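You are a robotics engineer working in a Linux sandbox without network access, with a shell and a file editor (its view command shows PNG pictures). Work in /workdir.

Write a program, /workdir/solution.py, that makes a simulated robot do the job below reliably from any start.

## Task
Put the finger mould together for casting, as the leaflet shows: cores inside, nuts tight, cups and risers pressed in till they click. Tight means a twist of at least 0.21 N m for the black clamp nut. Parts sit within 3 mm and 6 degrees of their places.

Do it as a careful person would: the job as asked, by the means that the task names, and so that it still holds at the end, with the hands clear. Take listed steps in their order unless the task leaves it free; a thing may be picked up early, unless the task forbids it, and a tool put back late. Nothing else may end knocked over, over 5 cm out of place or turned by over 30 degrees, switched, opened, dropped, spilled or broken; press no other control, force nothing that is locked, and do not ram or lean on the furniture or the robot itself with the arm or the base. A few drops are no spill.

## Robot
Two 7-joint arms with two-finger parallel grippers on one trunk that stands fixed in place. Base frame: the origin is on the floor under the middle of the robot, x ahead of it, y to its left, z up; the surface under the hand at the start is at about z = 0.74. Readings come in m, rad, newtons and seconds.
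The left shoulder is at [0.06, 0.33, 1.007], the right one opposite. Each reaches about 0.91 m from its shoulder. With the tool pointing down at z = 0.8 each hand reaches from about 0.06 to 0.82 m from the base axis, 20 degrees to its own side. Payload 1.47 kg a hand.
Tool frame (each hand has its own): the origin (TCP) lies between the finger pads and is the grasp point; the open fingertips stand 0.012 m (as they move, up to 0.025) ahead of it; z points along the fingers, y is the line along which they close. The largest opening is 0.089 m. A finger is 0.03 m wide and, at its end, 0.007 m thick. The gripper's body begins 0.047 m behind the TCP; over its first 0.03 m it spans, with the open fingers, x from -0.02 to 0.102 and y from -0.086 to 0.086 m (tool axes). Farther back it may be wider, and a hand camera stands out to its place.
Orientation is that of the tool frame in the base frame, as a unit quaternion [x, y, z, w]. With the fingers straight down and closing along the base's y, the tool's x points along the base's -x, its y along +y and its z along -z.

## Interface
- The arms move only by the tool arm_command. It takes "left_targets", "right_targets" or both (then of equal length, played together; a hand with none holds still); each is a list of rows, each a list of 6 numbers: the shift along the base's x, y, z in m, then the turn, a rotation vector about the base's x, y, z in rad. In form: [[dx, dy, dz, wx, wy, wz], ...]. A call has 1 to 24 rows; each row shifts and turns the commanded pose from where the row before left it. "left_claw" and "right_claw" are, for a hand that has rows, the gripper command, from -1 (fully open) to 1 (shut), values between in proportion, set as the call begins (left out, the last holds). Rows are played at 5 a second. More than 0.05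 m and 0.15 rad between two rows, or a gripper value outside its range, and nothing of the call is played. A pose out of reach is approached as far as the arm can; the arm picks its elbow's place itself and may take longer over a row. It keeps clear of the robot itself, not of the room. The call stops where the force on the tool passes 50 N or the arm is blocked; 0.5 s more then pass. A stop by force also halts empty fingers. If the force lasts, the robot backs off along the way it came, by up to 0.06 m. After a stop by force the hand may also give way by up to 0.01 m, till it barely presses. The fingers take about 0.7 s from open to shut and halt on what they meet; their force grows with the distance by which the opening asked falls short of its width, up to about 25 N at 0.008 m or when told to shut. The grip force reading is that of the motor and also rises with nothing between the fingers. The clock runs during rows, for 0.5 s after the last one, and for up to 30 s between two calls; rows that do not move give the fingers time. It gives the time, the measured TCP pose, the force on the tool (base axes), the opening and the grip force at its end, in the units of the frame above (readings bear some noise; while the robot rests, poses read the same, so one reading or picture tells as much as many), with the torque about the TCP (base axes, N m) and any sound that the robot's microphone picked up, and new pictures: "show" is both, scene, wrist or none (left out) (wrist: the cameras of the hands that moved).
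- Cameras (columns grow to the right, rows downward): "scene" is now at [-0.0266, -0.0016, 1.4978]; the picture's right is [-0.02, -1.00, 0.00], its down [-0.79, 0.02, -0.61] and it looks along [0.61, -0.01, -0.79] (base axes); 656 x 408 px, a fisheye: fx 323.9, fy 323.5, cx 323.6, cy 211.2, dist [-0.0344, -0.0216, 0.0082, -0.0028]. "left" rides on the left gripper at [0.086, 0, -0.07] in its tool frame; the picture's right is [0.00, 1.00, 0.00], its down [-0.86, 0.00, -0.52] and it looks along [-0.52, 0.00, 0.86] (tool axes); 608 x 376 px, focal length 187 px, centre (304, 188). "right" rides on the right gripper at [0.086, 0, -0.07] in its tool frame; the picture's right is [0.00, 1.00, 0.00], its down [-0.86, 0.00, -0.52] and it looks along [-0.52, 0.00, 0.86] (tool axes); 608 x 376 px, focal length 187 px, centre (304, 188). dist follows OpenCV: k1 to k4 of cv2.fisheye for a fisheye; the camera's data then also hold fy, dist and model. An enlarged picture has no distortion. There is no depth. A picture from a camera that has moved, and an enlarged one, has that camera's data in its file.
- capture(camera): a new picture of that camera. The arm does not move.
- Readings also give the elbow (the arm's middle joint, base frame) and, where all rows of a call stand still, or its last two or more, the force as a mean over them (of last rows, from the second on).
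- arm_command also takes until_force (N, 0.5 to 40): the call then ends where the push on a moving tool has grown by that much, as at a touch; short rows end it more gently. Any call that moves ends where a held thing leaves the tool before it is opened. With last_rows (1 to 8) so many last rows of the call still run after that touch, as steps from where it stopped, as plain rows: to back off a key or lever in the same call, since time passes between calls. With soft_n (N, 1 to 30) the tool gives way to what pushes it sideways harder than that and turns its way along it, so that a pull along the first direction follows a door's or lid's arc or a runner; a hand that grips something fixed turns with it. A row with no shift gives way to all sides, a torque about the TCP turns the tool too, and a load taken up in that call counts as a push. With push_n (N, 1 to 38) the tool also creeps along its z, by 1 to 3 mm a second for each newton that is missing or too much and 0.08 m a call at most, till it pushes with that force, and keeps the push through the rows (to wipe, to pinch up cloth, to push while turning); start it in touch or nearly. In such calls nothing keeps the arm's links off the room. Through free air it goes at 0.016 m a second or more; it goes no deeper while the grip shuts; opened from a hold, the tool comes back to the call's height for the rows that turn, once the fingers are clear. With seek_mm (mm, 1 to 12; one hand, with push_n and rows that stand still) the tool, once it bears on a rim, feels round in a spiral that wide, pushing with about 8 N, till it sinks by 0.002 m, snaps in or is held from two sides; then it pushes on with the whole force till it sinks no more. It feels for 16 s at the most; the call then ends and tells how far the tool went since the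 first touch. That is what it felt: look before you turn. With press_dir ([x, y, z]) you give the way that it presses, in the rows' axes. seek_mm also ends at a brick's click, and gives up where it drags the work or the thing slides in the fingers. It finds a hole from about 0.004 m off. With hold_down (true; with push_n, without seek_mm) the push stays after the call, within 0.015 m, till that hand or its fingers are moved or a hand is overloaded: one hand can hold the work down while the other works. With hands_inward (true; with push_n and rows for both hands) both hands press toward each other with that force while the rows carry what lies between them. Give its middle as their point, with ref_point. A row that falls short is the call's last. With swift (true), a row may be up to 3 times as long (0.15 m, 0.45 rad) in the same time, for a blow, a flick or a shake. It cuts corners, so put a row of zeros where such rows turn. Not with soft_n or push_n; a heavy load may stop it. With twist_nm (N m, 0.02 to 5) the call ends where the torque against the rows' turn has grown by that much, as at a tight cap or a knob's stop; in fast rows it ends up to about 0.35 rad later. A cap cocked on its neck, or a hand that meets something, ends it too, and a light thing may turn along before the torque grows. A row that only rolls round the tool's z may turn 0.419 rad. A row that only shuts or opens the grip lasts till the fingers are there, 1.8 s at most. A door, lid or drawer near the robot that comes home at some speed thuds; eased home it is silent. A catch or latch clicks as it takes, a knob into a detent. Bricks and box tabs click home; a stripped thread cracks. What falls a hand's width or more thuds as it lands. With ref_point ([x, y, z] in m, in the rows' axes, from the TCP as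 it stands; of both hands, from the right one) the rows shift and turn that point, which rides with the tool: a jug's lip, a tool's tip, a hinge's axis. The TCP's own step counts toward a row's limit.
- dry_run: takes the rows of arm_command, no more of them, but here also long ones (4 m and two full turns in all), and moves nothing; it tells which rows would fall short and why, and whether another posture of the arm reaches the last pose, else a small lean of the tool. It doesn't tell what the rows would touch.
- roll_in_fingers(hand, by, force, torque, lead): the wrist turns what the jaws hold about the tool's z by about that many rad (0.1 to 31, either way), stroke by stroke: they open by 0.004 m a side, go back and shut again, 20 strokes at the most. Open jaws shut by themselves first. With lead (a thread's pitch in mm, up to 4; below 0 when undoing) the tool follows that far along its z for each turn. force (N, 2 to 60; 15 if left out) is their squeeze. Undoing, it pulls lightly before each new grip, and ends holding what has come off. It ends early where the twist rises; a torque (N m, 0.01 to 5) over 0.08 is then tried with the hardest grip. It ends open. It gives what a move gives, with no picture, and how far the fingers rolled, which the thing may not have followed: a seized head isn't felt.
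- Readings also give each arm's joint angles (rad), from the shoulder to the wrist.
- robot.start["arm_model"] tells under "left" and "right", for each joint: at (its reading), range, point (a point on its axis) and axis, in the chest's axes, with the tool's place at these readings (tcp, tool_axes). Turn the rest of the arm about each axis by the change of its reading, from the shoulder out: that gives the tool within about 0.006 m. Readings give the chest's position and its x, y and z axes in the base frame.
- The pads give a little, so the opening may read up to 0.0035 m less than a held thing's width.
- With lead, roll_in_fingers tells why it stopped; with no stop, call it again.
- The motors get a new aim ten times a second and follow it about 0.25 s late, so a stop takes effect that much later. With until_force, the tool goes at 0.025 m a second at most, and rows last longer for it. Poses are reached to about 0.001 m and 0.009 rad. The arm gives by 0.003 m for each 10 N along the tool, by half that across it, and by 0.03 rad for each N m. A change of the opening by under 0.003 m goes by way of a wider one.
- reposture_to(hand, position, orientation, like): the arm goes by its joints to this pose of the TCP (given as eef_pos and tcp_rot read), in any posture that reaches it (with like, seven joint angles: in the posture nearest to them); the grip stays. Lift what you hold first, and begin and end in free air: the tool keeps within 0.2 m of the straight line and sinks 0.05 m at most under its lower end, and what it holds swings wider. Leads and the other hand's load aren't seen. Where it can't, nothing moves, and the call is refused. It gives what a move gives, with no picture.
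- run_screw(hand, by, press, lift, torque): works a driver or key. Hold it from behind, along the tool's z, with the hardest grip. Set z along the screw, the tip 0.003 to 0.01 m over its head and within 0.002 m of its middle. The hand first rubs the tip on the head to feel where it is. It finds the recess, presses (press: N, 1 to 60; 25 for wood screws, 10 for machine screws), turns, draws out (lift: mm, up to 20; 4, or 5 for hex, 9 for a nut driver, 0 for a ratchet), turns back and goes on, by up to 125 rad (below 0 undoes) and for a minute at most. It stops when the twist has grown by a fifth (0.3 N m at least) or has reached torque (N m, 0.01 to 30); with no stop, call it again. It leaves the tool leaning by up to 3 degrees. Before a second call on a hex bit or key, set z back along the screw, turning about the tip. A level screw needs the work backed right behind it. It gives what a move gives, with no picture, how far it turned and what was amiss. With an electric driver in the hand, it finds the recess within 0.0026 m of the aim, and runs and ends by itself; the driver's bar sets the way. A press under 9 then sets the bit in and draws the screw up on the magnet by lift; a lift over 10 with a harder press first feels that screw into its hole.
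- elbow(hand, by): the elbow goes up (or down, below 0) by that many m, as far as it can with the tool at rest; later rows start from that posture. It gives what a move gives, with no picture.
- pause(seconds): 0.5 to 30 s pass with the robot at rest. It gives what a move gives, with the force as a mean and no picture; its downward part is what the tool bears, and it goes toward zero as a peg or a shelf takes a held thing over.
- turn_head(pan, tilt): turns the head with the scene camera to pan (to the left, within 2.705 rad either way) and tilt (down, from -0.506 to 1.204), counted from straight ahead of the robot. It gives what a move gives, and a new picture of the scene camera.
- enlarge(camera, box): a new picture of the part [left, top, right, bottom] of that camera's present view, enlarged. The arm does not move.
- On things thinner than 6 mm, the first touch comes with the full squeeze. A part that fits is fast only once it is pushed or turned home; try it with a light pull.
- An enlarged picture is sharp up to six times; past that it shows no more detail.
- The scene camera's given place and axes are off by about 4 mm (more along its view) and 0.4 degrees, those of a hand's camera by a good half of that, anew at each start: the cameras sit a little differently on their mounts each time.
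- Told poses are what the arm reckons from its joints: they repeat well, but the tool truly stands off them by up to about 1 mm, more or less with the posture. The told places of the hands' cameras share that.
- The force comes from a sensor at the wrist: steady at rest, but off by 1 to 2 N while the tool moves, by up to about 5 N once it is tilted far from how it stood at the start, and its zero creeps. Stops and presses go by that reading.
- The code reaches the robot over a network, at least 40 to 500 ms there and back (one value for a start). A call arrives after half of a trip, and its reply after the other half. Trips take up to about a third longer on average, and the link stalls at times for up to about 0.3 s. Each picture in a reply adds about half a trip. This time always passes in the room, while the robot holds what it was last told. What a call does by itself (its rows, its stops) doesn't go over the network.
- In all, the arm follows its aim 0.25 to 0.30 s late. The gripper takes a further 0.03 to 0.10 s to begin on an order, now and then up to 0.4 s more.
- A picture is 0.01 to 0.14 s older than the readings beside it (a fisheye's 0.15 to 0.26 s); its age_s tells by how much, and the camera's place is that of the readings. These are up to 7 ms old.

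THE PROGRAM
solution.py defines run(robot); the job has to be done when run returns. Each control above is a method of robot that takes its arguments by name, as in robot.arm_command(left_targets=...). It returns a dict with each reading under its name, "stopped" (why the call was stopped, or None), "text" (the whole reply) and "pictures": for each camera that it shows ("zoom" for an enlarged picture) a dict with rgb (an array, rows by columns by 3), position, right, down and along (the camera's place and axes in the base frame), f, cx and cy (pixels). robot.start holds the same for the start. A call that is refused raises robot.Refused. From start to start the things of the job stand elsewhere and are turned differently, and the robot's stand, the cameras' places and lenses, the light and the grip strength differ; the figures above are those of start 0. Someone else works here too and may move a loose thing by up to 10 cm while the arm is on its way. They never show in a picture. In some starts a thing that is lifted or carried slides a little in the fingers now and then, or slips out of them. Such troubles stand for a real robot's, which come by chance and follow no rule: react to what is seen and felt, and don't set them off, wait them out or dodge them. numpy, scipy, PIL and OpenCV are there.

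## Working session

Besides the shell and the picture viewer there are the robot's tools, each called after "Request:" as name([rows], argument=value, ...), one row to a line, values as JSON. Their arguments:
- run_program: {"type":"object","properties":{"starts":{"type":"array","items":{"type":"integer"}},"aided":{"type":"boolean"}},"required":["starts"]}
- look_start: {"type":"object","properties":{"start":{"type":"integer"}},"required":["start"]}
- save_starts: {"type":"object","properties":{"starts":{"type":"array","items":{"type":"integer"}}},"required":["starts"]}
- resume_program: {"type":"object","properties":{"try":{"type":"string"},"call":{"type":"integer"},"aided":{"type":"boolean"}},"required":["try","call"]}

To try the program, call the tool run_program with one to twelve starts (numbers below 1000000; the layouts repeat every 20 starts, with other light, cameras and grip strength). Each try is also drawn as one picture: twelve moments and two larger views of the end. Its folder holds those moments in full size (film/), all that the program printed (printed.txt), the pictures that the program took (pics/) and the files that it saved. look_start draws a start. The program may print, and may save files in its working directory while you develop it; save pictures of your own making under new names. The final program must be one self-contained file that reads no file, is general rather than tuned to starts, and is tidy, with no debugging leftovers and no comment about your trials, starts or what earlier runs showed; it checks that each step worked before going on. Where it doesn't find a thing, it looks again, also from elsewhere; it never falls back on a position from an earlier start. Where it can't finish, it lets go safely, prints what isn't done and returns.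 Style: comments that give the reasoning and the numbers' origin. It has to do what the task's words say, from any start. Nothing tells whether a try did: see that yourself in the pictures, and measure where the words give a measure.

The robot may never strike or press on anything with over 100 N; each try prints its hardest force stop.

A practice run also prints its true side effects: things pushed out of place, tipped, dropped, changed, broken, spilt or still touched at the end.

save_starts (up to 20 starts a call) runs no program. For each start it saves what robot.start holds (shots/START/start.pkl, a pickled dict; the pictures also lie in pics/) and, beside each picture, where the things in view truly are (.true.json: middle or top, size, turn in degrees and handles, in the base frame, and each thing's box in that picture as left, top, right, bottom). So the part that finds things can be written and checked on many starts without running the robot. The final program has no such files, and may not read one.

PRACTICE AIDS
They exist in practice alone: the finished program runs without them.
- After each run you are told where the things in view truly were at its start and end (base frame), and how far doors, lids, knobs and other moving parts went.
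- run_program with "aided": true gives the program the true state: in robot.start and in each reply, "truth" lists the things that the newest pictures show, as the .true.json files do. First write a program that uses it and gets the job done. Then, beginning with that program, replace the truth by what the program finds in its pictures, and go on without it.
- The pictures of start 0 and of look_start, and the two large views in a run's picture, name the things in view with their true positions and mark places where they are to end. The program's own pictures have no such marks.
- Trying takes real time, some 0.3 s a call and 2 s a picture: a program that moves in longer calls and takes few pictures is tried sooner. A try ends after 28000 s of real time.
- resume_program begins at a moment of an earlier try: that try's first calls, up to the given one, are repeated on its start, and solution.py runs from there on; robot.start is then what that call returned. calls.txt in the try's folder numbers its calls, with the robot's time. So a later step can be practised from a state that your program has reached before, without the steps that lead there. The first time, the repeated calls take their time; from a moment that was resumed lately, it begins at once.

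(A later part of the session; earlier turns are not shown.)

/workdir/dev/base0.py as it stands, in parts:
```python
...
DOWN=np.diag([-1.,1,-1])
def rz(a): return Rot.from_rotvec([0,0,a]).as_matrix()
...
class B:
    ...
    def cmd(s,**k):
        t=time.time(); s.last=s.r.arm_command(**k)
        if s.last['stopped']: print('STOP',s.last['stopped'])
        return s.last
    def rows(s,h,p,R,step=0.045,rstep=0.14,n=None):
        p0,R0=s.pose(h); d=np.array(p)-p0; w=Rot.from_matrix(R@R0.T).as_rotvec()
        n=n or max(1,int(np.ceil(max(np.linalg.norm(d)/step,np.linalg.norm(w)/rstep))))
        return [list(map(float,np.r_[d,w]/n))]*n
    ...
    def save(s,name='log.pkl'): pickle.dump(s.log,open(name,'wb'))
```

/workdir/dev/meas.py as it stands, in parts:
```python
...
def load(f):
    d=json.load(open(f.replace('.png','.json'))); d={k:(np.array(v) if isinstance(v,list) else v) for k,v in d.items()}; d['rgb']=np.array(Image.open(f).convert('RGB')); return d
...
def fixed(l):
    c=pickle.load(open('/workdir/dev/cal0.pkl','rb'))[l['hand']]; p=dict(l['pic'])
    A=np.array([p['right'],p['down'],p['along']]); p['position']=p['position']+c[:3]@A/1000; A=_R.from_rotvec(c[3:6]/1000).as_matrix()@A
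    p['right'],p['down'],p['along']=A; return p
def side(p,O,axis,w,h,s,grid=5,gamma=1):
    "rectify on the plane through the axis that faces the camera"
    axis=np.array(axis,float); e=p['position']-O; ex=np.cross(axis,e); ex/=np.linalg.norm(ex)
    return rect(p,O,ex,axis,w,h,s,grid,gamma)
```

View /workdir/pics/a.png

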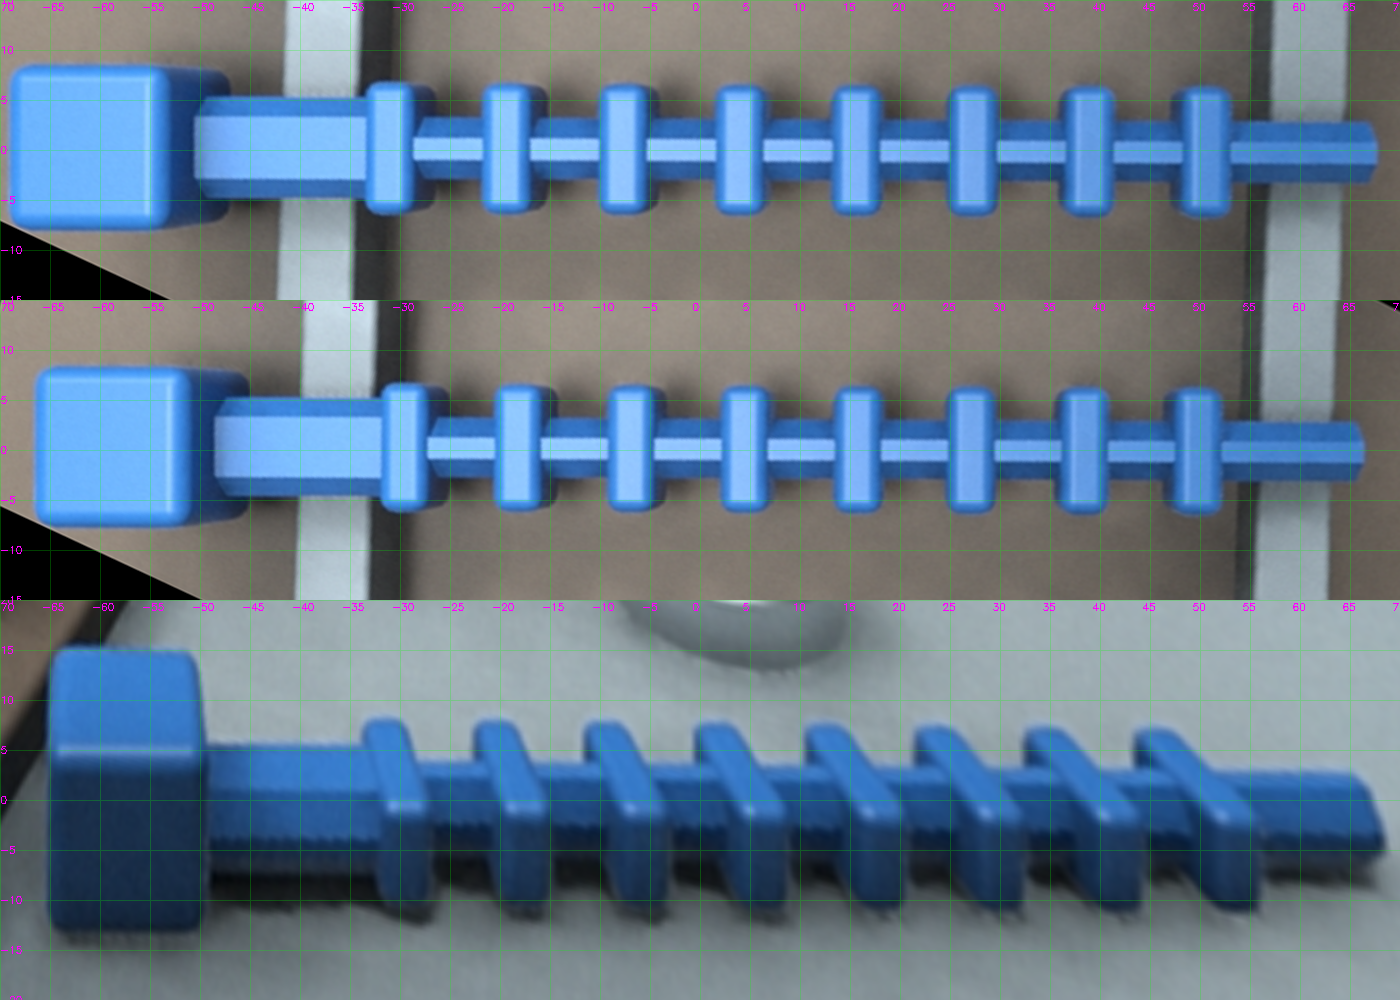

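```bash
cd /workdir; cat > /tmp/m2.py <<'EOF'
import sys; sys.path.insert(0,'dev')
from meas import *
L=pickle.load(open('runs/004_start0/log.pkl','rb')); K=pickle.load(open('runs/003_start0/log.pkl','rb'))
def ax(yaw,tilt,az):
    return np.array([np.cos(az)*np.sin(tilt),np.sin(az)*np.sin(tilt),np.cos(tilt)])
ims=[side(fixed(K[11]),np.array([.553,-.126,.7515]),ax(0,np.radians(68),np.radians(96)),36,50,13,2,.8),
 side(fixed(K[12]),np.array([.6,-.12,.7463]),ax(0,np.radians(90),np.radians(79)),36,50,13,2,.8),
 side(fixed(L[10]),np.array([.421,.047,.75]),[0,0,1],36,50,13,2,.6),
 side(fixed(K[8]),np.array([.637,.0,.758]),[0,0,1],36,50,13,2,.8),
 side(fixed(K[6]),np.array([.415,.109,.758]),[0,0,1],36,50,13,2,.8),
 side(fixed(K[5]),np.array([.525,.088,.79]),[0,0,1],36,50,13,2,.8)]
Image.fromarray(np.vstack([np.hstack(ims[:3]),np.hstack(ims[3:])])).save('pics/a.png')
EOF
python3 /tmp/m2.py
```

```text
(no output)
```

View /workdir/pics/a.png

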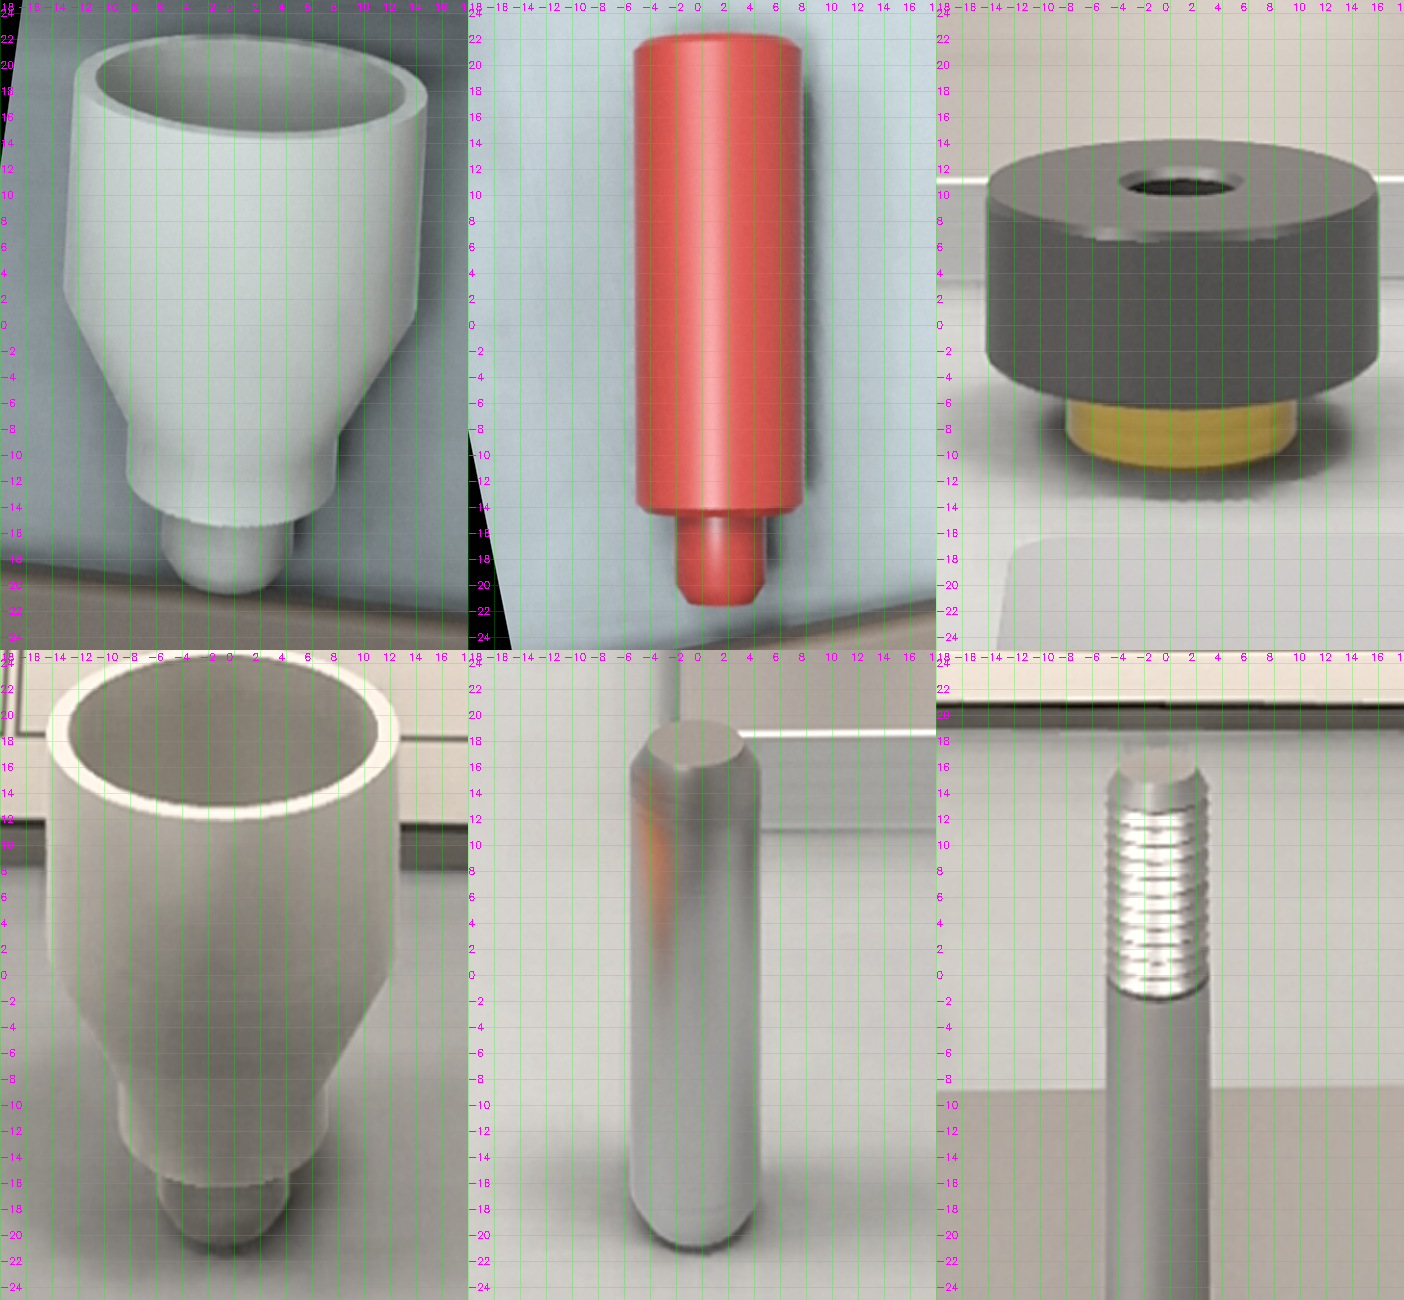

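```bash
cd /workdir
cat dev/base0.py > solution.py; cat >> solution.py <<'EOF'
import cv2
def scene_px(p,P):
    q=np.array([p['right'],p['down'],p['along']])@(np.array(P)-p['position']); r=np.hypot(q[0],q[1]); th=np.arctan2(r,q[2]); k=p['dist']
    d=th*(1+k[0]*th**2+k[1]*th**4+k[2]*th**6+k[3]*th**8)
    return p['cx']+p['f']*d*q[0]/r, p['cy']+p['fy']*d*q[1]/r
def run(robot):
    b=B(robot)
    b.cmd(left_targets=b.rows('left',[0.22,0.72,1.05],rz(1.3)@DOWN,n=16),right_targets=b.rows('right',[0.22,-0.72,1.05],rz(-1.3)@DOWN,n=16))
    r=robot.turn_head(pan=0.15,tilt=1.0); p=r['pictures']['scene']; b.last=r
    b.log.append(dict(tag='scene',pic=p,read={k:v for k,v in r.items() if k!='pictures'}))
    for x in (0.33,0.62):
        for y in (-0.3,-0.02,0.26,0.54):
            u,v=scene_px(p,[x,y,0.75]); h=62 if x<.5 else 54
            r=robot.enlarge(camera='scene',box=[int(u-h),int(v-h),int(u+h),int(v+h)])
            b.log.append(dict(tag='tile',pic=r['pictures']['zoom']))
    b.save()
EOF
```

```text
(no output)
```

Request:
run_program(starts=[0,1,2,3,4,5,6,7,8,9])

```text
start 0: the program ran to its end; ended at 12 s after 10 calls; force stops 0; side effects: none; picture: runs/005_start0/film.png
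truly, at the start (base frame, m): clamp plate middle [0.525, 0.005, 0.773], turned -90.0 degrees; orange mould half middle [0.381, 0.246, 0.748], turned -97.0 degrees; grey mould half middle [0.551, 0.273, 0.748], turned -96.0 degrees; finger core middle [0.418, -0.299, 0.767], turned -88.0 degrees; finger core middle [0.456, -0.224, 0.766], turned -121.0 degrees; finger core middle [0.481, -0.402, 0.748], turned -158.0 degrees; steel dowel middle [0.415, 0.109, 0.758], turned 147.0 degrees; clamp washer middle [0.428, -0.046, 0.744], turned -143.0 degrees; steel dowel middle [0.316, 0.081, 0.758], turned -54.0 degrees; clamp washer middle [0.527, -0.405, 0.744], turned -173.0 degrees; pouring cup middle [0.553, -0.126, 0.751], turned -167.0 degrees; vent riser middle [0.601, 0.14, 0.761], turned 0.0 degrees; pouring cup middle [0.637, 0.0, 0.758], turned -18.0 degrees; vent riser middle [0.651, -0.242, 0.761], turned -28.0 degrees; pouring cup middle [0.545, -0.352, 0.752], turned -34.0 degrees; vent riser middle [0.6, -0.12, 0.746], turned -11.0 degrees
truly, at the end (base frame, m): clamp plate middle [0.525, 0.005, 0.773], turned -90.0 degrees; orange mould half middle [0.381, 0.246, 0.748], turned -97.0 degrees; grey mould half middle [0.551, 0.273, 0.748], turned -96.0 degrees; finger core middle [0.418, -0.299, 0.767], turned -88.0 degrees; finger core middle [0.456, -0.224, 0.766], turned -121.0 degrees; finger core middle [0.481, -0.402, 0.748], turned -158.0 degrees; steel dowel middle [0.415, 0.109, 0.758], turned 147.0 degrees; clamp washer middle [0.428, -0.046, 0.744], turned -143.0 degrees; steel dowel middle [0.316, 0.081, 0.758], turned -54.0 degrees; clamp washer middle [0.527, -0.405, 0.744], turned -173.0 degrees; pouring cup middle [0.553, -0.126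, 0.751], turned -167.0 degrees; vent riser middle [0.601, 0.14, 0.761], turned 0.0 degrees; pouring cup middle [0.637, 0.0, 0.758], turned -18.0 degrees; vent riser middle [0.651, -0.242, 0.761], turned -28.0 degrees; pouring cup middle [0.545, -0.352, 0.752], turned -34.0 degrees; vent riser middle [0.6, -0.12, 0.746], turned -11.0 degrees

start 1: the program ran to its end; ended at 6 s after 10 calls; force stops 0; side effects: none; picture: runs/005_start1/film.png
truly, at the start (base frame, m): clamp plate middle [0.483, 0.109, 0.773], turned -89.0 degrees; orange mould half middle [0.334, 0.331, 0.748], turned -89.0 degrees; grey mould half middle [0.507, 0.356, 0.748], turned -110.0 degrees; finger core middle [0.497, -0.182, 0.768], turned 98.0 degrees; finger core middle [0.353, -0.31, 0.752], turned -16.0 degrees; finger core middle [0.631, -0.185, 0.748], turned -16.0 degrees; steel dowel middle [0.596, 0.171, 0.758], turned 35.0 degrees; clamp washer middle [0.375, -0.003, 0.744], turned 143.0 degrees; steel dowel middle [0.371, 0.046, 0.758], turned -161.0 degrees; clamp washer middle [0.261, 0.001, 0.744], turned -90.0 degrees; pouring cup middle [0.507, -0.298, 0.758], turned -40.0 degrees; vent riser middle [0.319, 0.159, 0.761], turned -44.0 degrees; pouring cup middle [0.573, -0.004, 0.758], turned 21.0 degrees; vent riser middle [0.58, -0.228, 0.761], turned -117.0 degrees; pouring cup middle [0.341, -0.054, 0.758], turned 94.0 degrees; vent riser middle [0.245, 0.031, 0.746], turned 47.0 degrees
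truly, at the end (base frame, m): clamp plate middle [0.483, 0.109, 0.773], turned -89.0 degrees; orange mould half middle [0.334, 0.331, 0.748], turned -89.0 degrees; grey mould half middle [0.507, 0.356, 0.748], turned -110.0 degrees; finger core middle [0.497, -0.182, 0.768], turned 98.0 degrees; finger core middle [0.353, -0.31, 0.752], turned -16.0 degrees; finger core middle [0.631, -0.185, 0.748], turned -16.0 degrees; steel dowel middle [0.596, 0.171, 0.758], turned 35.0 degrees; clamp washer middle [0.375, -0.003, 0.744], turned 143.0 degrees; steel dowel middle [0.371, 0.046, 0.758], turned -161.0 degrees; clamp washer middle [0.261, 0.001, 0.744], turned -90.0 degrees; pouring cup middle [0.507, -0.298, 0.758], turned -40.0 degrees; vent riser middle [0.319, 0.159, 0.761], turned -44.0 degrees; pouring cup middle [0.573, -0.004, 0.758], turned 21.0 degrees; vent riser middle [0.58, -0.228, 0.761], turned -117.0 degrees; pouring cup middle [0.341, -0.054, 0.758], turned 94.0 degrees; vent riser middle [0.245, 0.031, 0.746], turned 47.0 degrees

start 2: the program ran to its end; ended at 6 s after 10 calls; force stops 0; side effects: none; picture: runs/005_start2/film.png
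truly, at the start (base frame, m): clamp plate middle [0.427, 0.054, 0.773], turned -90.0 degrees; orange mould half middle [0.327, 0.338, 0.748], turned 90.0 degrees; grey mould half middle [0.538, 0.366, 0.748], turned 14.0 degrees; finger core middle [0.319, -0.135, 0.767], turned -90.0 degrees; finger core middle [0.313, -0.019, 0.748], turned 148.0 degrees; finger core middle [0.319, -0.245, 0.767], turned -90.0 degrees; steel dowel middle [0.539, 0.185, 0.758], turned -119.0 degrees; clamp washer middle [0.31, 0.077, 0.744], turned -173.0 degrees; steel dowel middle [0.405, 0.197, 0.758], turned -24.0 degrees; clamp washer middle [0.219, -0.033, 0.744], turned -68.0 degrees; pouring cup middle [0.244, -0.174, 0.767], turned 146.0 degrees; pouring cup middle [0.276, -0.296, 0.758], turned -59.0 degrees; vent riser middle [0.397, -0.297, 0.761], turned -155.0 degrees; pouring cup middle [0.442, -0.318, 0.758], turned -128.0 degrees; vent riser middle [0.525, -0.262, 0.761], turned -14.0 degrees; black clamp nut middle [0.518, 0.054, 0.75], turned 21.0 degrees
truly, at the end (base frame, m): clamp plate middle [0.427, 0.054, 0.773], turned -90.0 degrees; orange mould half middle [0.327, 0.338, 0.748], turned 90.0 degrees; grey mould half middle [0.538, 0.366, 0.748], turned 14.0 degrees; finger core middle [0.319, -0.135, 0.767], turned -90.0 degrees; finger core middle [0.313, -0.019, 0.748], turned 148.0 degrees; finger core middle [0.319, -0.245, 0.767], turned -90.0 degrees; steel dowel middle [0.539, 0.185, 0.758], turned -119.0 degrees; clamp washer middle [0.31, 0.077, 0.744], turned -173.0 degrees; steel dowel middle [0.405, 0.197, 0.758], turned -24.0 degrees; clamp washer middle [0.219, -0.033, 0.744], turned -68.0 degrees; pouring cup middle [0.244, -0.174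, 0.767], turned 146.0 degrees; pouring cup middle [0.276, -0.296, 0.758], turned -59.0 degrees; vent riser middle [0.397, -0.297, 0.761], turned -155.0 degrees; pouring cup middle [0.442, -0.318, 0.758], turned -128.0 degrees; vent riser middle [0.525, -0.262, 0.761], turned -14.0 degrees; black clamp nut middle [0.518, 0.054, 0.75], turned 21.0 degrees

start 3: the program ran to its end; ended at 9 s after 10 calls; force stops 0; side effects: none; picture: runs/005_start3/film.png
truly, at the start (base frame, m): clamp plate middle [0.525, 0.155, 0.773], turned -90.0 degrees; orange mould half middle [0.378, 0.382, 0.748], turned -82.0 degrees; grey mould half middle [0.593, 0.447, 0.748], turned -4.0 degrees; finger core middle [0.378, -0.008, 0.766], turned 43.0 degrees; finger core middle [0.41, -0.081, 0.767], turned -87.0 degrees; finger core middle [0.477, -0.223, 0.748], turned 114.0 degrees; steel dowel middle [0.34, 0.197, 0.762], turned -95.0 degrees; clamp washer middle [0.619, 0.294, 0.744], turned 154.0 degrees; steel dowel middle [0.387, 0.089, 0.758], turned 178.0 degrees; clamp washer middle [0.437, 0.074, 0.744], turned 109.0 degrees; pouring cup middle [0.665, -0.179, 0.758], turned -44.0 degrees; vent riser middle [0.664, -0.031, 0.746], turned -51.0 degrees; pouring cup middle [0.626, -0.064, 0.751], turned -85.0 degrees; vent riser middle [0.609, -0.242, 0.761], turned -37.0 degrees; pouring cup middle [0.632, 0.105, 0.758], turned 22.0 degrees; vent riser middle [0.668, -0.102, 0.761], turned 10.0 degrees
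truly, at the end (base frame, m): clamp plate middle [0.525, 0.155, 0.773], turned -90.0 degrees; orange mould half middle [0.378, 0.382, 0.748], turned -82.0 degrees; grey mould half middle [0.593, 0.447, 0.748], turned -4.0 degrees; finger core middle [0.378, -0.008, 0.766], turned 43.0 degrees; finger core middle [0.41, -0.081, 0.767], turned -87.0 degrees; finger core middle [0.477, -0.223, 0.748], turned 114.0 degrees; steel dowel middle [0.34, 0.197, 0.762], turned -95.0 degrees; clamp washer middle [0.619, 0.294, 0.744], turned 154.0 degrees; steel dowel middle [0.387, 0.089, 0.758], turned 178.0 degrees; clamp washer middle [0.437, 0.074, 0.744], turned 109.0 degrees; pouring cup middle [0.665, -0.179, 0.758], turned -44.0 degrees; vent riser middle [0.664, -0.031, 0.746], turned -51.0 degrees; pouring cup middle [0.626, -0.064, 0.751], turned -85.0 degrees; vent riser middle [0.609, -0.242, 0.761], turned -37.0 degrees; pouring cup middle [0.632, 0.105, 0.758], turned 22.0 degrees; vent riser middle [0.668, -0.102, 0.761], turned 10.0 degrees

start 4: the program ran to its end; ended at 12 s after 10 calls; force stops 0; side effects: none; picture: runs/005_start4/film.png
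truly, at the start (base frame, m): clamp plate middle [0.525, 0.055, 0.773], turned -90.0 degrees; orange mould half middle [0.36, 0.279, 0.748], turned -89.0 degrees; grey mould half middle [0.568, 0.33, 0.748], turned -88.0 degrees; finger core middle [0.441, 0.203, 0.748], turned -5.0 degrees; finger core middle [0.456, -0.178, 0.766], turned -77.0 degrees; finger core middle [0.565, -0.144, 0.768], turned 160.0 degrees; steel dowel middle [0.641, 0.089, 0.758], turned -179.0 degrees; clamp washer middle [0.423, 0.016, 0.744], turned -180.0 degrees; steel dowel middle [0.632, -0.002, 0.758], turned -38.0 degrees; clamp washer middle [0.394, -0.341, 0.744], turned 2.0 degrees; pouring cup middle [0.446, -0.12, 0.767], turned -16.0 degrees; vent riser middle [0.637, 0.117, 0.761], turned -4.0 degrees; pouring cup middle [0.449, -0.32, 0.758], turned 18.0 degrees; vent riser middle [0.54, -0.307, 0.746], turned 2.0 degrees; pouring cup middle [0.659, -0.246, 0.758], turned 109.0 degrees; vent riser middle [0.634, -0.168, 0.761], turned -118.0 degrees
truly, at the end (base frame, m): clamp plate middle [0.525, 0.055, 0.773], turned -90.0 degrees; orange mould half middle [0.36, 0.279, 0.748], turned -89.0 degrees; grey mould half middle [0.568, 0.33, 0.748], turned -88.0 degrees; finger core middle [0.441, 0.203, 0.748], turned -5.0 degrees; finger core middle [0.456, -0.178, 0.766], turned -77.0 degrees; finger core middle [0.565, -0.144, 0.768], turned 160.0 degrees; steel dowel middle [0.641, 0.089, 0.758], turned -179.0 degrees; clamp washer middle [0.423, 0.016, 0.744], turned -180.0 degrees; steel dowel middle [0.632, -0.002, 0.758], turned -38.0 degrees; clamp washer middle [0.394, -0.341, 0.744], turned 2.0 degrees; pouring cup middle [0.446, -0.12, 0.767], turned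 -16.0 degrees; vent riser middle [0.637, 0.117, 0.761], turned -4.0 degrees; pouring cup middle [0.449, -0.32, 0.758], turned 18.0 degrees; vent riser middle [0.54, -0.307, 0.746], turned 2.0 degrees; pouring cup middle [0.659, -0.246, 0.758], turned 109.0 degrees; vent riser middle [0.634, -0.168, 0.761], turned -118.0 degrees

start 5: the program ran to its end; ended at 9 s after 10 calls; force stops 0; side effects: none; picture: runs/005_start5/film.png
truly, at the start (base frame, m): clamp plate middle [0.48, 0.045, 0.773], turned -90.0 degrees; orange mould half middle [0.348, 0.305, 0.748], turned -89.0 degrees; grey mould half middle [0.526, 0.302, 0.748], turned 113.0 degrees; finger core middle [0.33, -0.158, 0.768], turned 91.0 degrees; finger core middle [0.543, -0.216, 0.768], turned 152.0 degrees; finger core middle [0.369, -0.245, 0.767], turned -90.0 degrees; steel dowel middle [0.35, 0.117, 0.758], turned -31.0 degrees; clamp washer middle [0.601, 0.13, 0.744], turned 109.0 degrees; steel dowel middle [0.342, 0.16, 0.758], turned -93.0 degrees; clamp washer middle [0.303, 0.153, 0.744], turned -151.0 degrees; pouring cup middle [0.314, -0.03, 0.758], turned -172.0 degrees; vent riser middle [0.268, -0.118, 0.761], turned -174.0 degrees; pouring cup middle [0.453, -0.318, 0.758], turned 1.0 degrees; vent riser middle [0.356, -0.049, 0.761], turned 74.0 degrees; pouring cup middle [0.617, -0.276, 0.758], turned -58.0 degrees; vent riser middle [0.599, 0.066, 0.761], turned 38.0 degrees
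truly, at the end (base frame, m): clamp plate middle [0.48, 0.045, 0.773], turned -90.0 degrees; orange mould half middle [0.348, 0.305, 0.748], turned -89.0 degrees; grey mould half middle [0.526, 0.302, 0.748], turned 113.0 degrees; finger core middle [0.33, -0.158, 0.768], turned 91.0 degrees; finger core middle [0.543, -0.216, 0.768], turned 152.0 degrees; finger core middle [0.369, -0.245, 0.767], turned -90.0 degrees; steel dowel middle [0.35, 0.117, 0.758], turned -31.0 degrees; clamp washer middle [0.601, 0.13, 0.744], turned 109.0 degrees; steel dowel middle [0.342, 0.16, 0.758], turned -93.0 degrees; clamp washer middle [0.303, 0.153, 0.744], turned -151.0 degrees; pouring cup middle [0.314, -0.03, 0.758], turned -172.0 degrees; vent riser middle [0.268, -0.118, 0.761], turned -174.0 degrees; pouring cup middle [0.453, -0.318, 0.758], turned 1.0 degrees; vent riser middle [0.356, -0.049, 0.761], turned 74.0 degrees; pouring cup middle [0.617, -0.276, 0.758], turned -58.0 degrees; vent riser middle [0.599, 0.066, 0.761], turned 38.0 degrees

start 6: the program ran to its end; ended at 13 s after 10 calls; force stops 0; side effects: none; picture: runs/005_start6/film.png
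truly, at the start (base frame, m): clamp plate middle [0.475, 0.155, 0.773], turned -90.0 degrees; orange mould half middle [0.328, 0.411, 0.748], turned -84.0 degrees; grey mould half middle [0.512, 0.403, 0.748], turned -107.0 degrees; finger core middle [0.329, 0.268, 0.757], turned -82.0 degrees; finger core middle [0.382, -0.249, 0.748], turned 113.0 degrees; finger core middle [0.411, -0.139, 0.764], turned 27.0 degrees; steel dowel middle [0.359, 0.148, 0.758], turned -59.0 degrees; clamp washer middle [0.284, 0.258, 0.744], turned -86.0 degrees; steel dowel middle [0.39, 0.045, 0.758], turned 155.0 degrees; clamp washer middle [0.359, 0.106, 0.744], turned 152.0 degrees; pouring cup middle [0.492, -0.245, 0.758], turned -94.0 degrees; vent riser middle [0.423, -0.018, 0.77], turned -4.0 degrees; pouring cup middle [0.393, 0.106, 0.758], turned 3.0 degrees; vent riser middle [0.35, 0.007, 0.761], turned 72.0 degrees; pouring cup middle [0.572, -0.156, 0.758], turned -3.0 degrees; vent riser middle [0.581, 0.063, 0.761], turned -61.0 degrees
truly, at the end (base frame, m): clamp plate middle [0.475, 0.155, 0.773], turned -90.0 degrees; orange mould half middle [0.328, 0.411, 0.748], turned -84.0 degrees; grey mould half middle [0.512, 0.403, 0.748], turned -107.0 degrees; finger core middle [0.329, 0.268, 0.757], turned -82.0 degrees; finger core middle [0.382, -0.249, 0.748], turned 113.0 degrees; finger core middle [0.411, -0.139, 0.764], turned 27.0 degrees; steel dowel middle [0.359, 0.148, 0.758], turned -59.0 degrees; clamp washer middle [0.284, 0.258, 0.744], turned -86.0 degrees; steel dowel middle [0.39, 0.045, 0.758], turned 155.0 degrees; clamp washer middle [0.359, 0.106, 0.744], turned 152.0 degrees; pouring cup middle [0.492, -0.245, 0.758], turned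 -94.0 degrees; vent riser middle [0.423, -0.018, 0.77], turned -4.0 degrees; pouring cup middle [0.393, 0.106, 0.758], turned 3.0 degrees; vent riser middle [0.35, 0.007, 0.761], turned 72.0 degrees; pouring cup middle [0.572, -0.156, 0.758], turned -3.0 degrees; vent riser middle [0.581, 0.063, 0.761], turned -61.0 degrees

start 7: the program ran to its end; ended at 9 s after 10 calls; force stops 0; side effects: none; picture: runs/005_start7/film.png
truly, at the start (base frame, m): clamp plate middle [0.425, 0.055, 0.773], turned -90.0 degrees; orange mould half middle [0.301, 0.309, 0.748], turned -93.0 degrees; grey mould half middle [0.463, 0.296, 0.748], turned -75.0 degrees; finger core middle [0.31, -0.072, 0.754], turned -150.0 degrees; finger core middle [0.319, -0.19, 0.767], turned -90.0 degrees; finger core middle [0.319, -0.245, 0.767], turned -90.0 degrees; steel dowel middle [0.552, -0.064, 0.758], turned -86.0 degrees; clamp washer middle [0.304, 0.09, 0.744], turned 152.0 degrees; steel dowel middle [0.347, 0.066, 0.758], turned 27.0 degrees; clamp washer middle [0.331, 0.021, 0.744], turned 53.0 degrees; pouring cup middle [0.514, 0.013, 0.758], turned 99.0 degrees; vent riser middle [0.388, -0.335, 0.761], turned 175.0 degrees; pouring cup middle [0.537, -0.233, 0.758], turned -58.0 degrees; vent riser middle [0.326, -0.305, 0.761], turned 56.0 degrees; pouring cup middle [0.563, -0.291, 0.758], turned 179.0 degrees; vent riser middle [0.55, 0.039, 0.761], turned -60.0 degrees
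truly, at the end (base frame, m): clamp plate middle [0.425, 0.055, 0.773], turned -90.0 degrees; orange mould half middle [0.301, 0.309, 0.748], turned -93.0 degrees; grey mould half middle [0.463, 0.296, 0.748], turned -75.0 degrees; finger core middle [0.31, -0.072, 0.754], turned -150.0 degrees; finger core middle [0.319, -0.19, 0.767], turned -90.0 degrees; finger core middle [0.319, -0.245, 0.767], turned -90.0 degrees; steel dowel middle [0.552, -0.064, 0.758], turned -86.0 degrees; clamp washer middle [0.304, 0.09, 0.744], turned 152.0 degrees; steel dowel middle [0.347, 0.066, 0.758], turned 27.0 degrees; clamp washer middle [0.331, 0.021, 0.744], turned 53.0 degrees; pouring cup middle [0.514, 0.013, 0.758], turned 99.0 degrees; vent riser middle [0.388, -0.335, 0.761], turned 175.0 degrees; pouring cup middle [0.537, -0.233, 0.758], turned -58.0 degrees; vent riser middle [0.326, -0.305, 0.761], turned 56.0 degrees; pouring cup middle [0.563, -0.291, 0.758], turned 179.0 degrees; vent riser middle [0.55, 0.039, 0.761], turned -60.0 degrees

start 8: the program ran to its end; ended at 11 s after 10 calls; force stops 0; side effects: none; picture: runs/005_start8/film.png
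truly, at the start (base frame, m): clamp plate middle [0.425, 0.055, 0.773], turned -90.0 degrees; orange mould half middle [0.279, 0.319, 0.748], turned -77.0 degrees; grey mould half middle [0.477, 0.291, 0.748], turned 102.0 degrees; finger core middle [0.301, -0.074, 0.754], turned -7.0 degrees; finger core middle [0.302, 0.072, 0.748], turned 10.0 degrees; finger core middle [0.475, -0.227, 0.768], turned 4.0 degrees; steel dowel middle [0.233, -0.052, 0.758], turned 20.0 degrees; clamp washer middle [0.236, 0.145, 0.744], turned -120.0 degrees; steel dowel middle [0.532, 0.147, 0.758], turned 68.0 degrees; clamp washer middle [0.525, 0.079, 0.744], turned 17.0 degrees; pouring cup middle [0.543, -0.202, 0.758], turned -176.0 degrees; vent riser middle [0.509, 0.047, 0.746], turned 150.0 degrees; pouring cup middle [0.54, -0.285, 0.758], turned -121.0 degrees; vent riser middle [0.347, -0.11, 0.755], turned -90.0 degrees; pouring cup middle [0.539, -0.155, 0.758], turned -114.0 degrees; vent riser middle [0.387, -0.337, 0.761], turned -42.0 degrees
truly, at the end (base frame, m): clamp plate middle [0.425, 0.055, 0.773], turned -90.0 degrees; orange mould half middle [0.279, 0.319, 0.748], turned -77.0 degrees; grey mould half middle [0.477, 0.291, 0.748], turned 102.0 degrees; finger core middle [0.301, -0.074, 0.754], turned -7.0 degrees; finger core middle [0.302, 0.072, 0.748], turned 10.0 degrees; finger core middle [0.475, -0.227, 0.768], turned 4.0 degrees; clamp washer middle [0.236, 0.145, 0.744], turned -120.0 degrees; steel dowel middle [0.532, 0.147, 0.758], turned 68.0 degrees; clamp washer middle [0.525, 0.079, 0.744], turned 17.0 degrees; pouring cup middle [0.543, -0.202, 0.758], turned -176.0 degrees; vent riser middle [0.509, 0.047, 0.746], turned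 150.0 degrees; pouring cup middle [0.54, -0.285, 0.758], turned -121.0 degrees; vent riser middle [0.347, -0.11, 0.755], turned -90.0 degrees; pouring cup middle [0.539, -0.155, 0.758], turned -114.0 degrees; vent riser middle [0.387, -0.337, 0.761], turned -42.0 degrees; black clamp nut middle [0.333, 0.09, 0.75], turned 44.0 degrees

start 9: the program ran to its end; ended at 7 s after 10 calls; force stops 0; side effects: none; picture: runs/005_start9/film.png
truly, at the start (base frame, m): clamp plate middle [0.451, -0.023, 0.773], turned 179.0 degrees; orange mould half middle [0.274, 0.308, 0.748], turned -90.0 degrees; grey mould half middle [0.449, 0.273, 0.748], turned 70.0 degrees; finger core middle [0.319, -0.135, 0.767], turned -90.0 degrees; finger core middle [0.309, 0.093, 0.748], turned -128.0 degrees; finger core middle [0.292, -0.334, 0.752], turned -146.0 degrees; steel dowel middle [0.317, 0.148, 0.758], turned -23.0 degrees; clamp washer middle [0.265, 0.16, 0.744], turned -102.0 degrees; clamp washer middle [0.438, -0.331, 0.744], turned -94.0 degrees; pouring cup middle [0.324, -0.174, 0.767], turned -26.0 degrees; vent riser middle [0.535, -0.112, 0.761], turned -59.0 degrees; pouring cup middle [0.411, -0.309, 0.758], turned 57.0 degrees; vent riser middle [0.323, -0.044, 0.761], turned 128.0 degrees; pouring cup middle [0.507, -0.296, 0.758], turned -33.0 degrees; vent riser middle [0.533, 0.061, 0.761], turned 28.0 degrees; black clamp nut middle [0.416, 0.091, 0.75], turned -163.0 degrees
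truly, at the end (base frame, m): clamp plate middle [0.451, -0.023, 0.773], turned 179.0 degrees; orange mould half middle [0.274, 0.308, 0.748], turned -90.0 degrees; grey mould half middle [0.449, 0.273, 0.748], turned 70.0 degrees; finger core middle [0.319, -0.135, 0.767], turned -90.0 degrees; finger core middle [0.309, 0.093, 0.748], turned -128.0 degrees; finger core middle [0.292, -0.334, 0.752], turned -146.0 degrees; steel dowel middle [0.317, 0.148, 0.758], turned -23.0 degrees; clamp washer middle [0.265, 0.16, 0.744], turned -102.0 degrees; clamp washer middle [0.438, -0.331, 0.744], turned -94.0 degrees; pouring cup middle [0.324, -0.174, 0.767], turned -26.0 degrees; vent riser middle [0.535, -0.112, 0.761], turned -59.0 degrees; pouring cup middle [0.411, -0.309, 0.758], turned 57.0 degrees; vent riser middle [0.323, -0.044, 0.761], turned 128.0 degrees; pouring cup middle [0.507, -0.296, 0.758], turned -33.0 degrees; vent riser middle [0.533, 0.061, 0.761], turned 28.0 degrees; black clamp nut middle [0.416, 0.091, 0.75], turned -163.0 degrees
```

```bash
cd /workdir; ls -l --time-style=full-iso runs/*/printed.txt
```

```text
-rw-r--r-- 1 agent agent 2816 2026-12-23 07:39:06.237909370 +0000 runs/002_start0/printed.txt
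-rw-r--r-- 1 agent agent 2006 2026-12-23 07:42:29.605900237 +0000 runs/003_start0/printed.txt
-rw-r--r-- 1 agent agent 1873 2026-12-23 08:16:31.317808546 +0000 runs/004_start0/printed.txt
-rw-r--r-- 1 agent agent    0 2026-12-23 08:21:15.977795762 +0000 runs/005_start0/printed.txt
-rw-r--r-- 1 agent agent    0 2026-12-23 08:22:29.266939534 +0000 runs/005_start1/printed.txt
-rw-r--r-- 1 agent agent    0 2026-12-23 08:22:27.837792535 +0000 runs/005_start2/printed.txt
-rw-r--r-- 1 agent agent    0 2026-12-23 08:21:57.853793881 +0000 runs/005_start3/printed.txt
-rw-r--r-- 1 agent agent    0 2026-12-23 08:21:16.880147294 +0000 runs/005_start4/printed.txt
-rw-r--r-- 1 agent agent    0 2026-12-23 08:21:56.476086580 +0000 runs/005_start5/printed.txt
-rw-r--r-- 1 agent agent    0 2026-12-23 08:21:57.427137487 +0000 runs/005_start6/printed.txt
-rw-r--r-- 1 agent agent    0 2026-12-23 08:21:17.001795716 +0000 runs/005_start7/printed.txt
-rw-r--r-- 1 agent agent    0 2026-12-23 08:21:16.758949710 +0000 runs/005_start8/printed.txt
-rw-r--r-- 1 agent agent    0 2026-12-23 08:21:56.759022398 +0000 runs/005_start9/printed.txt
```

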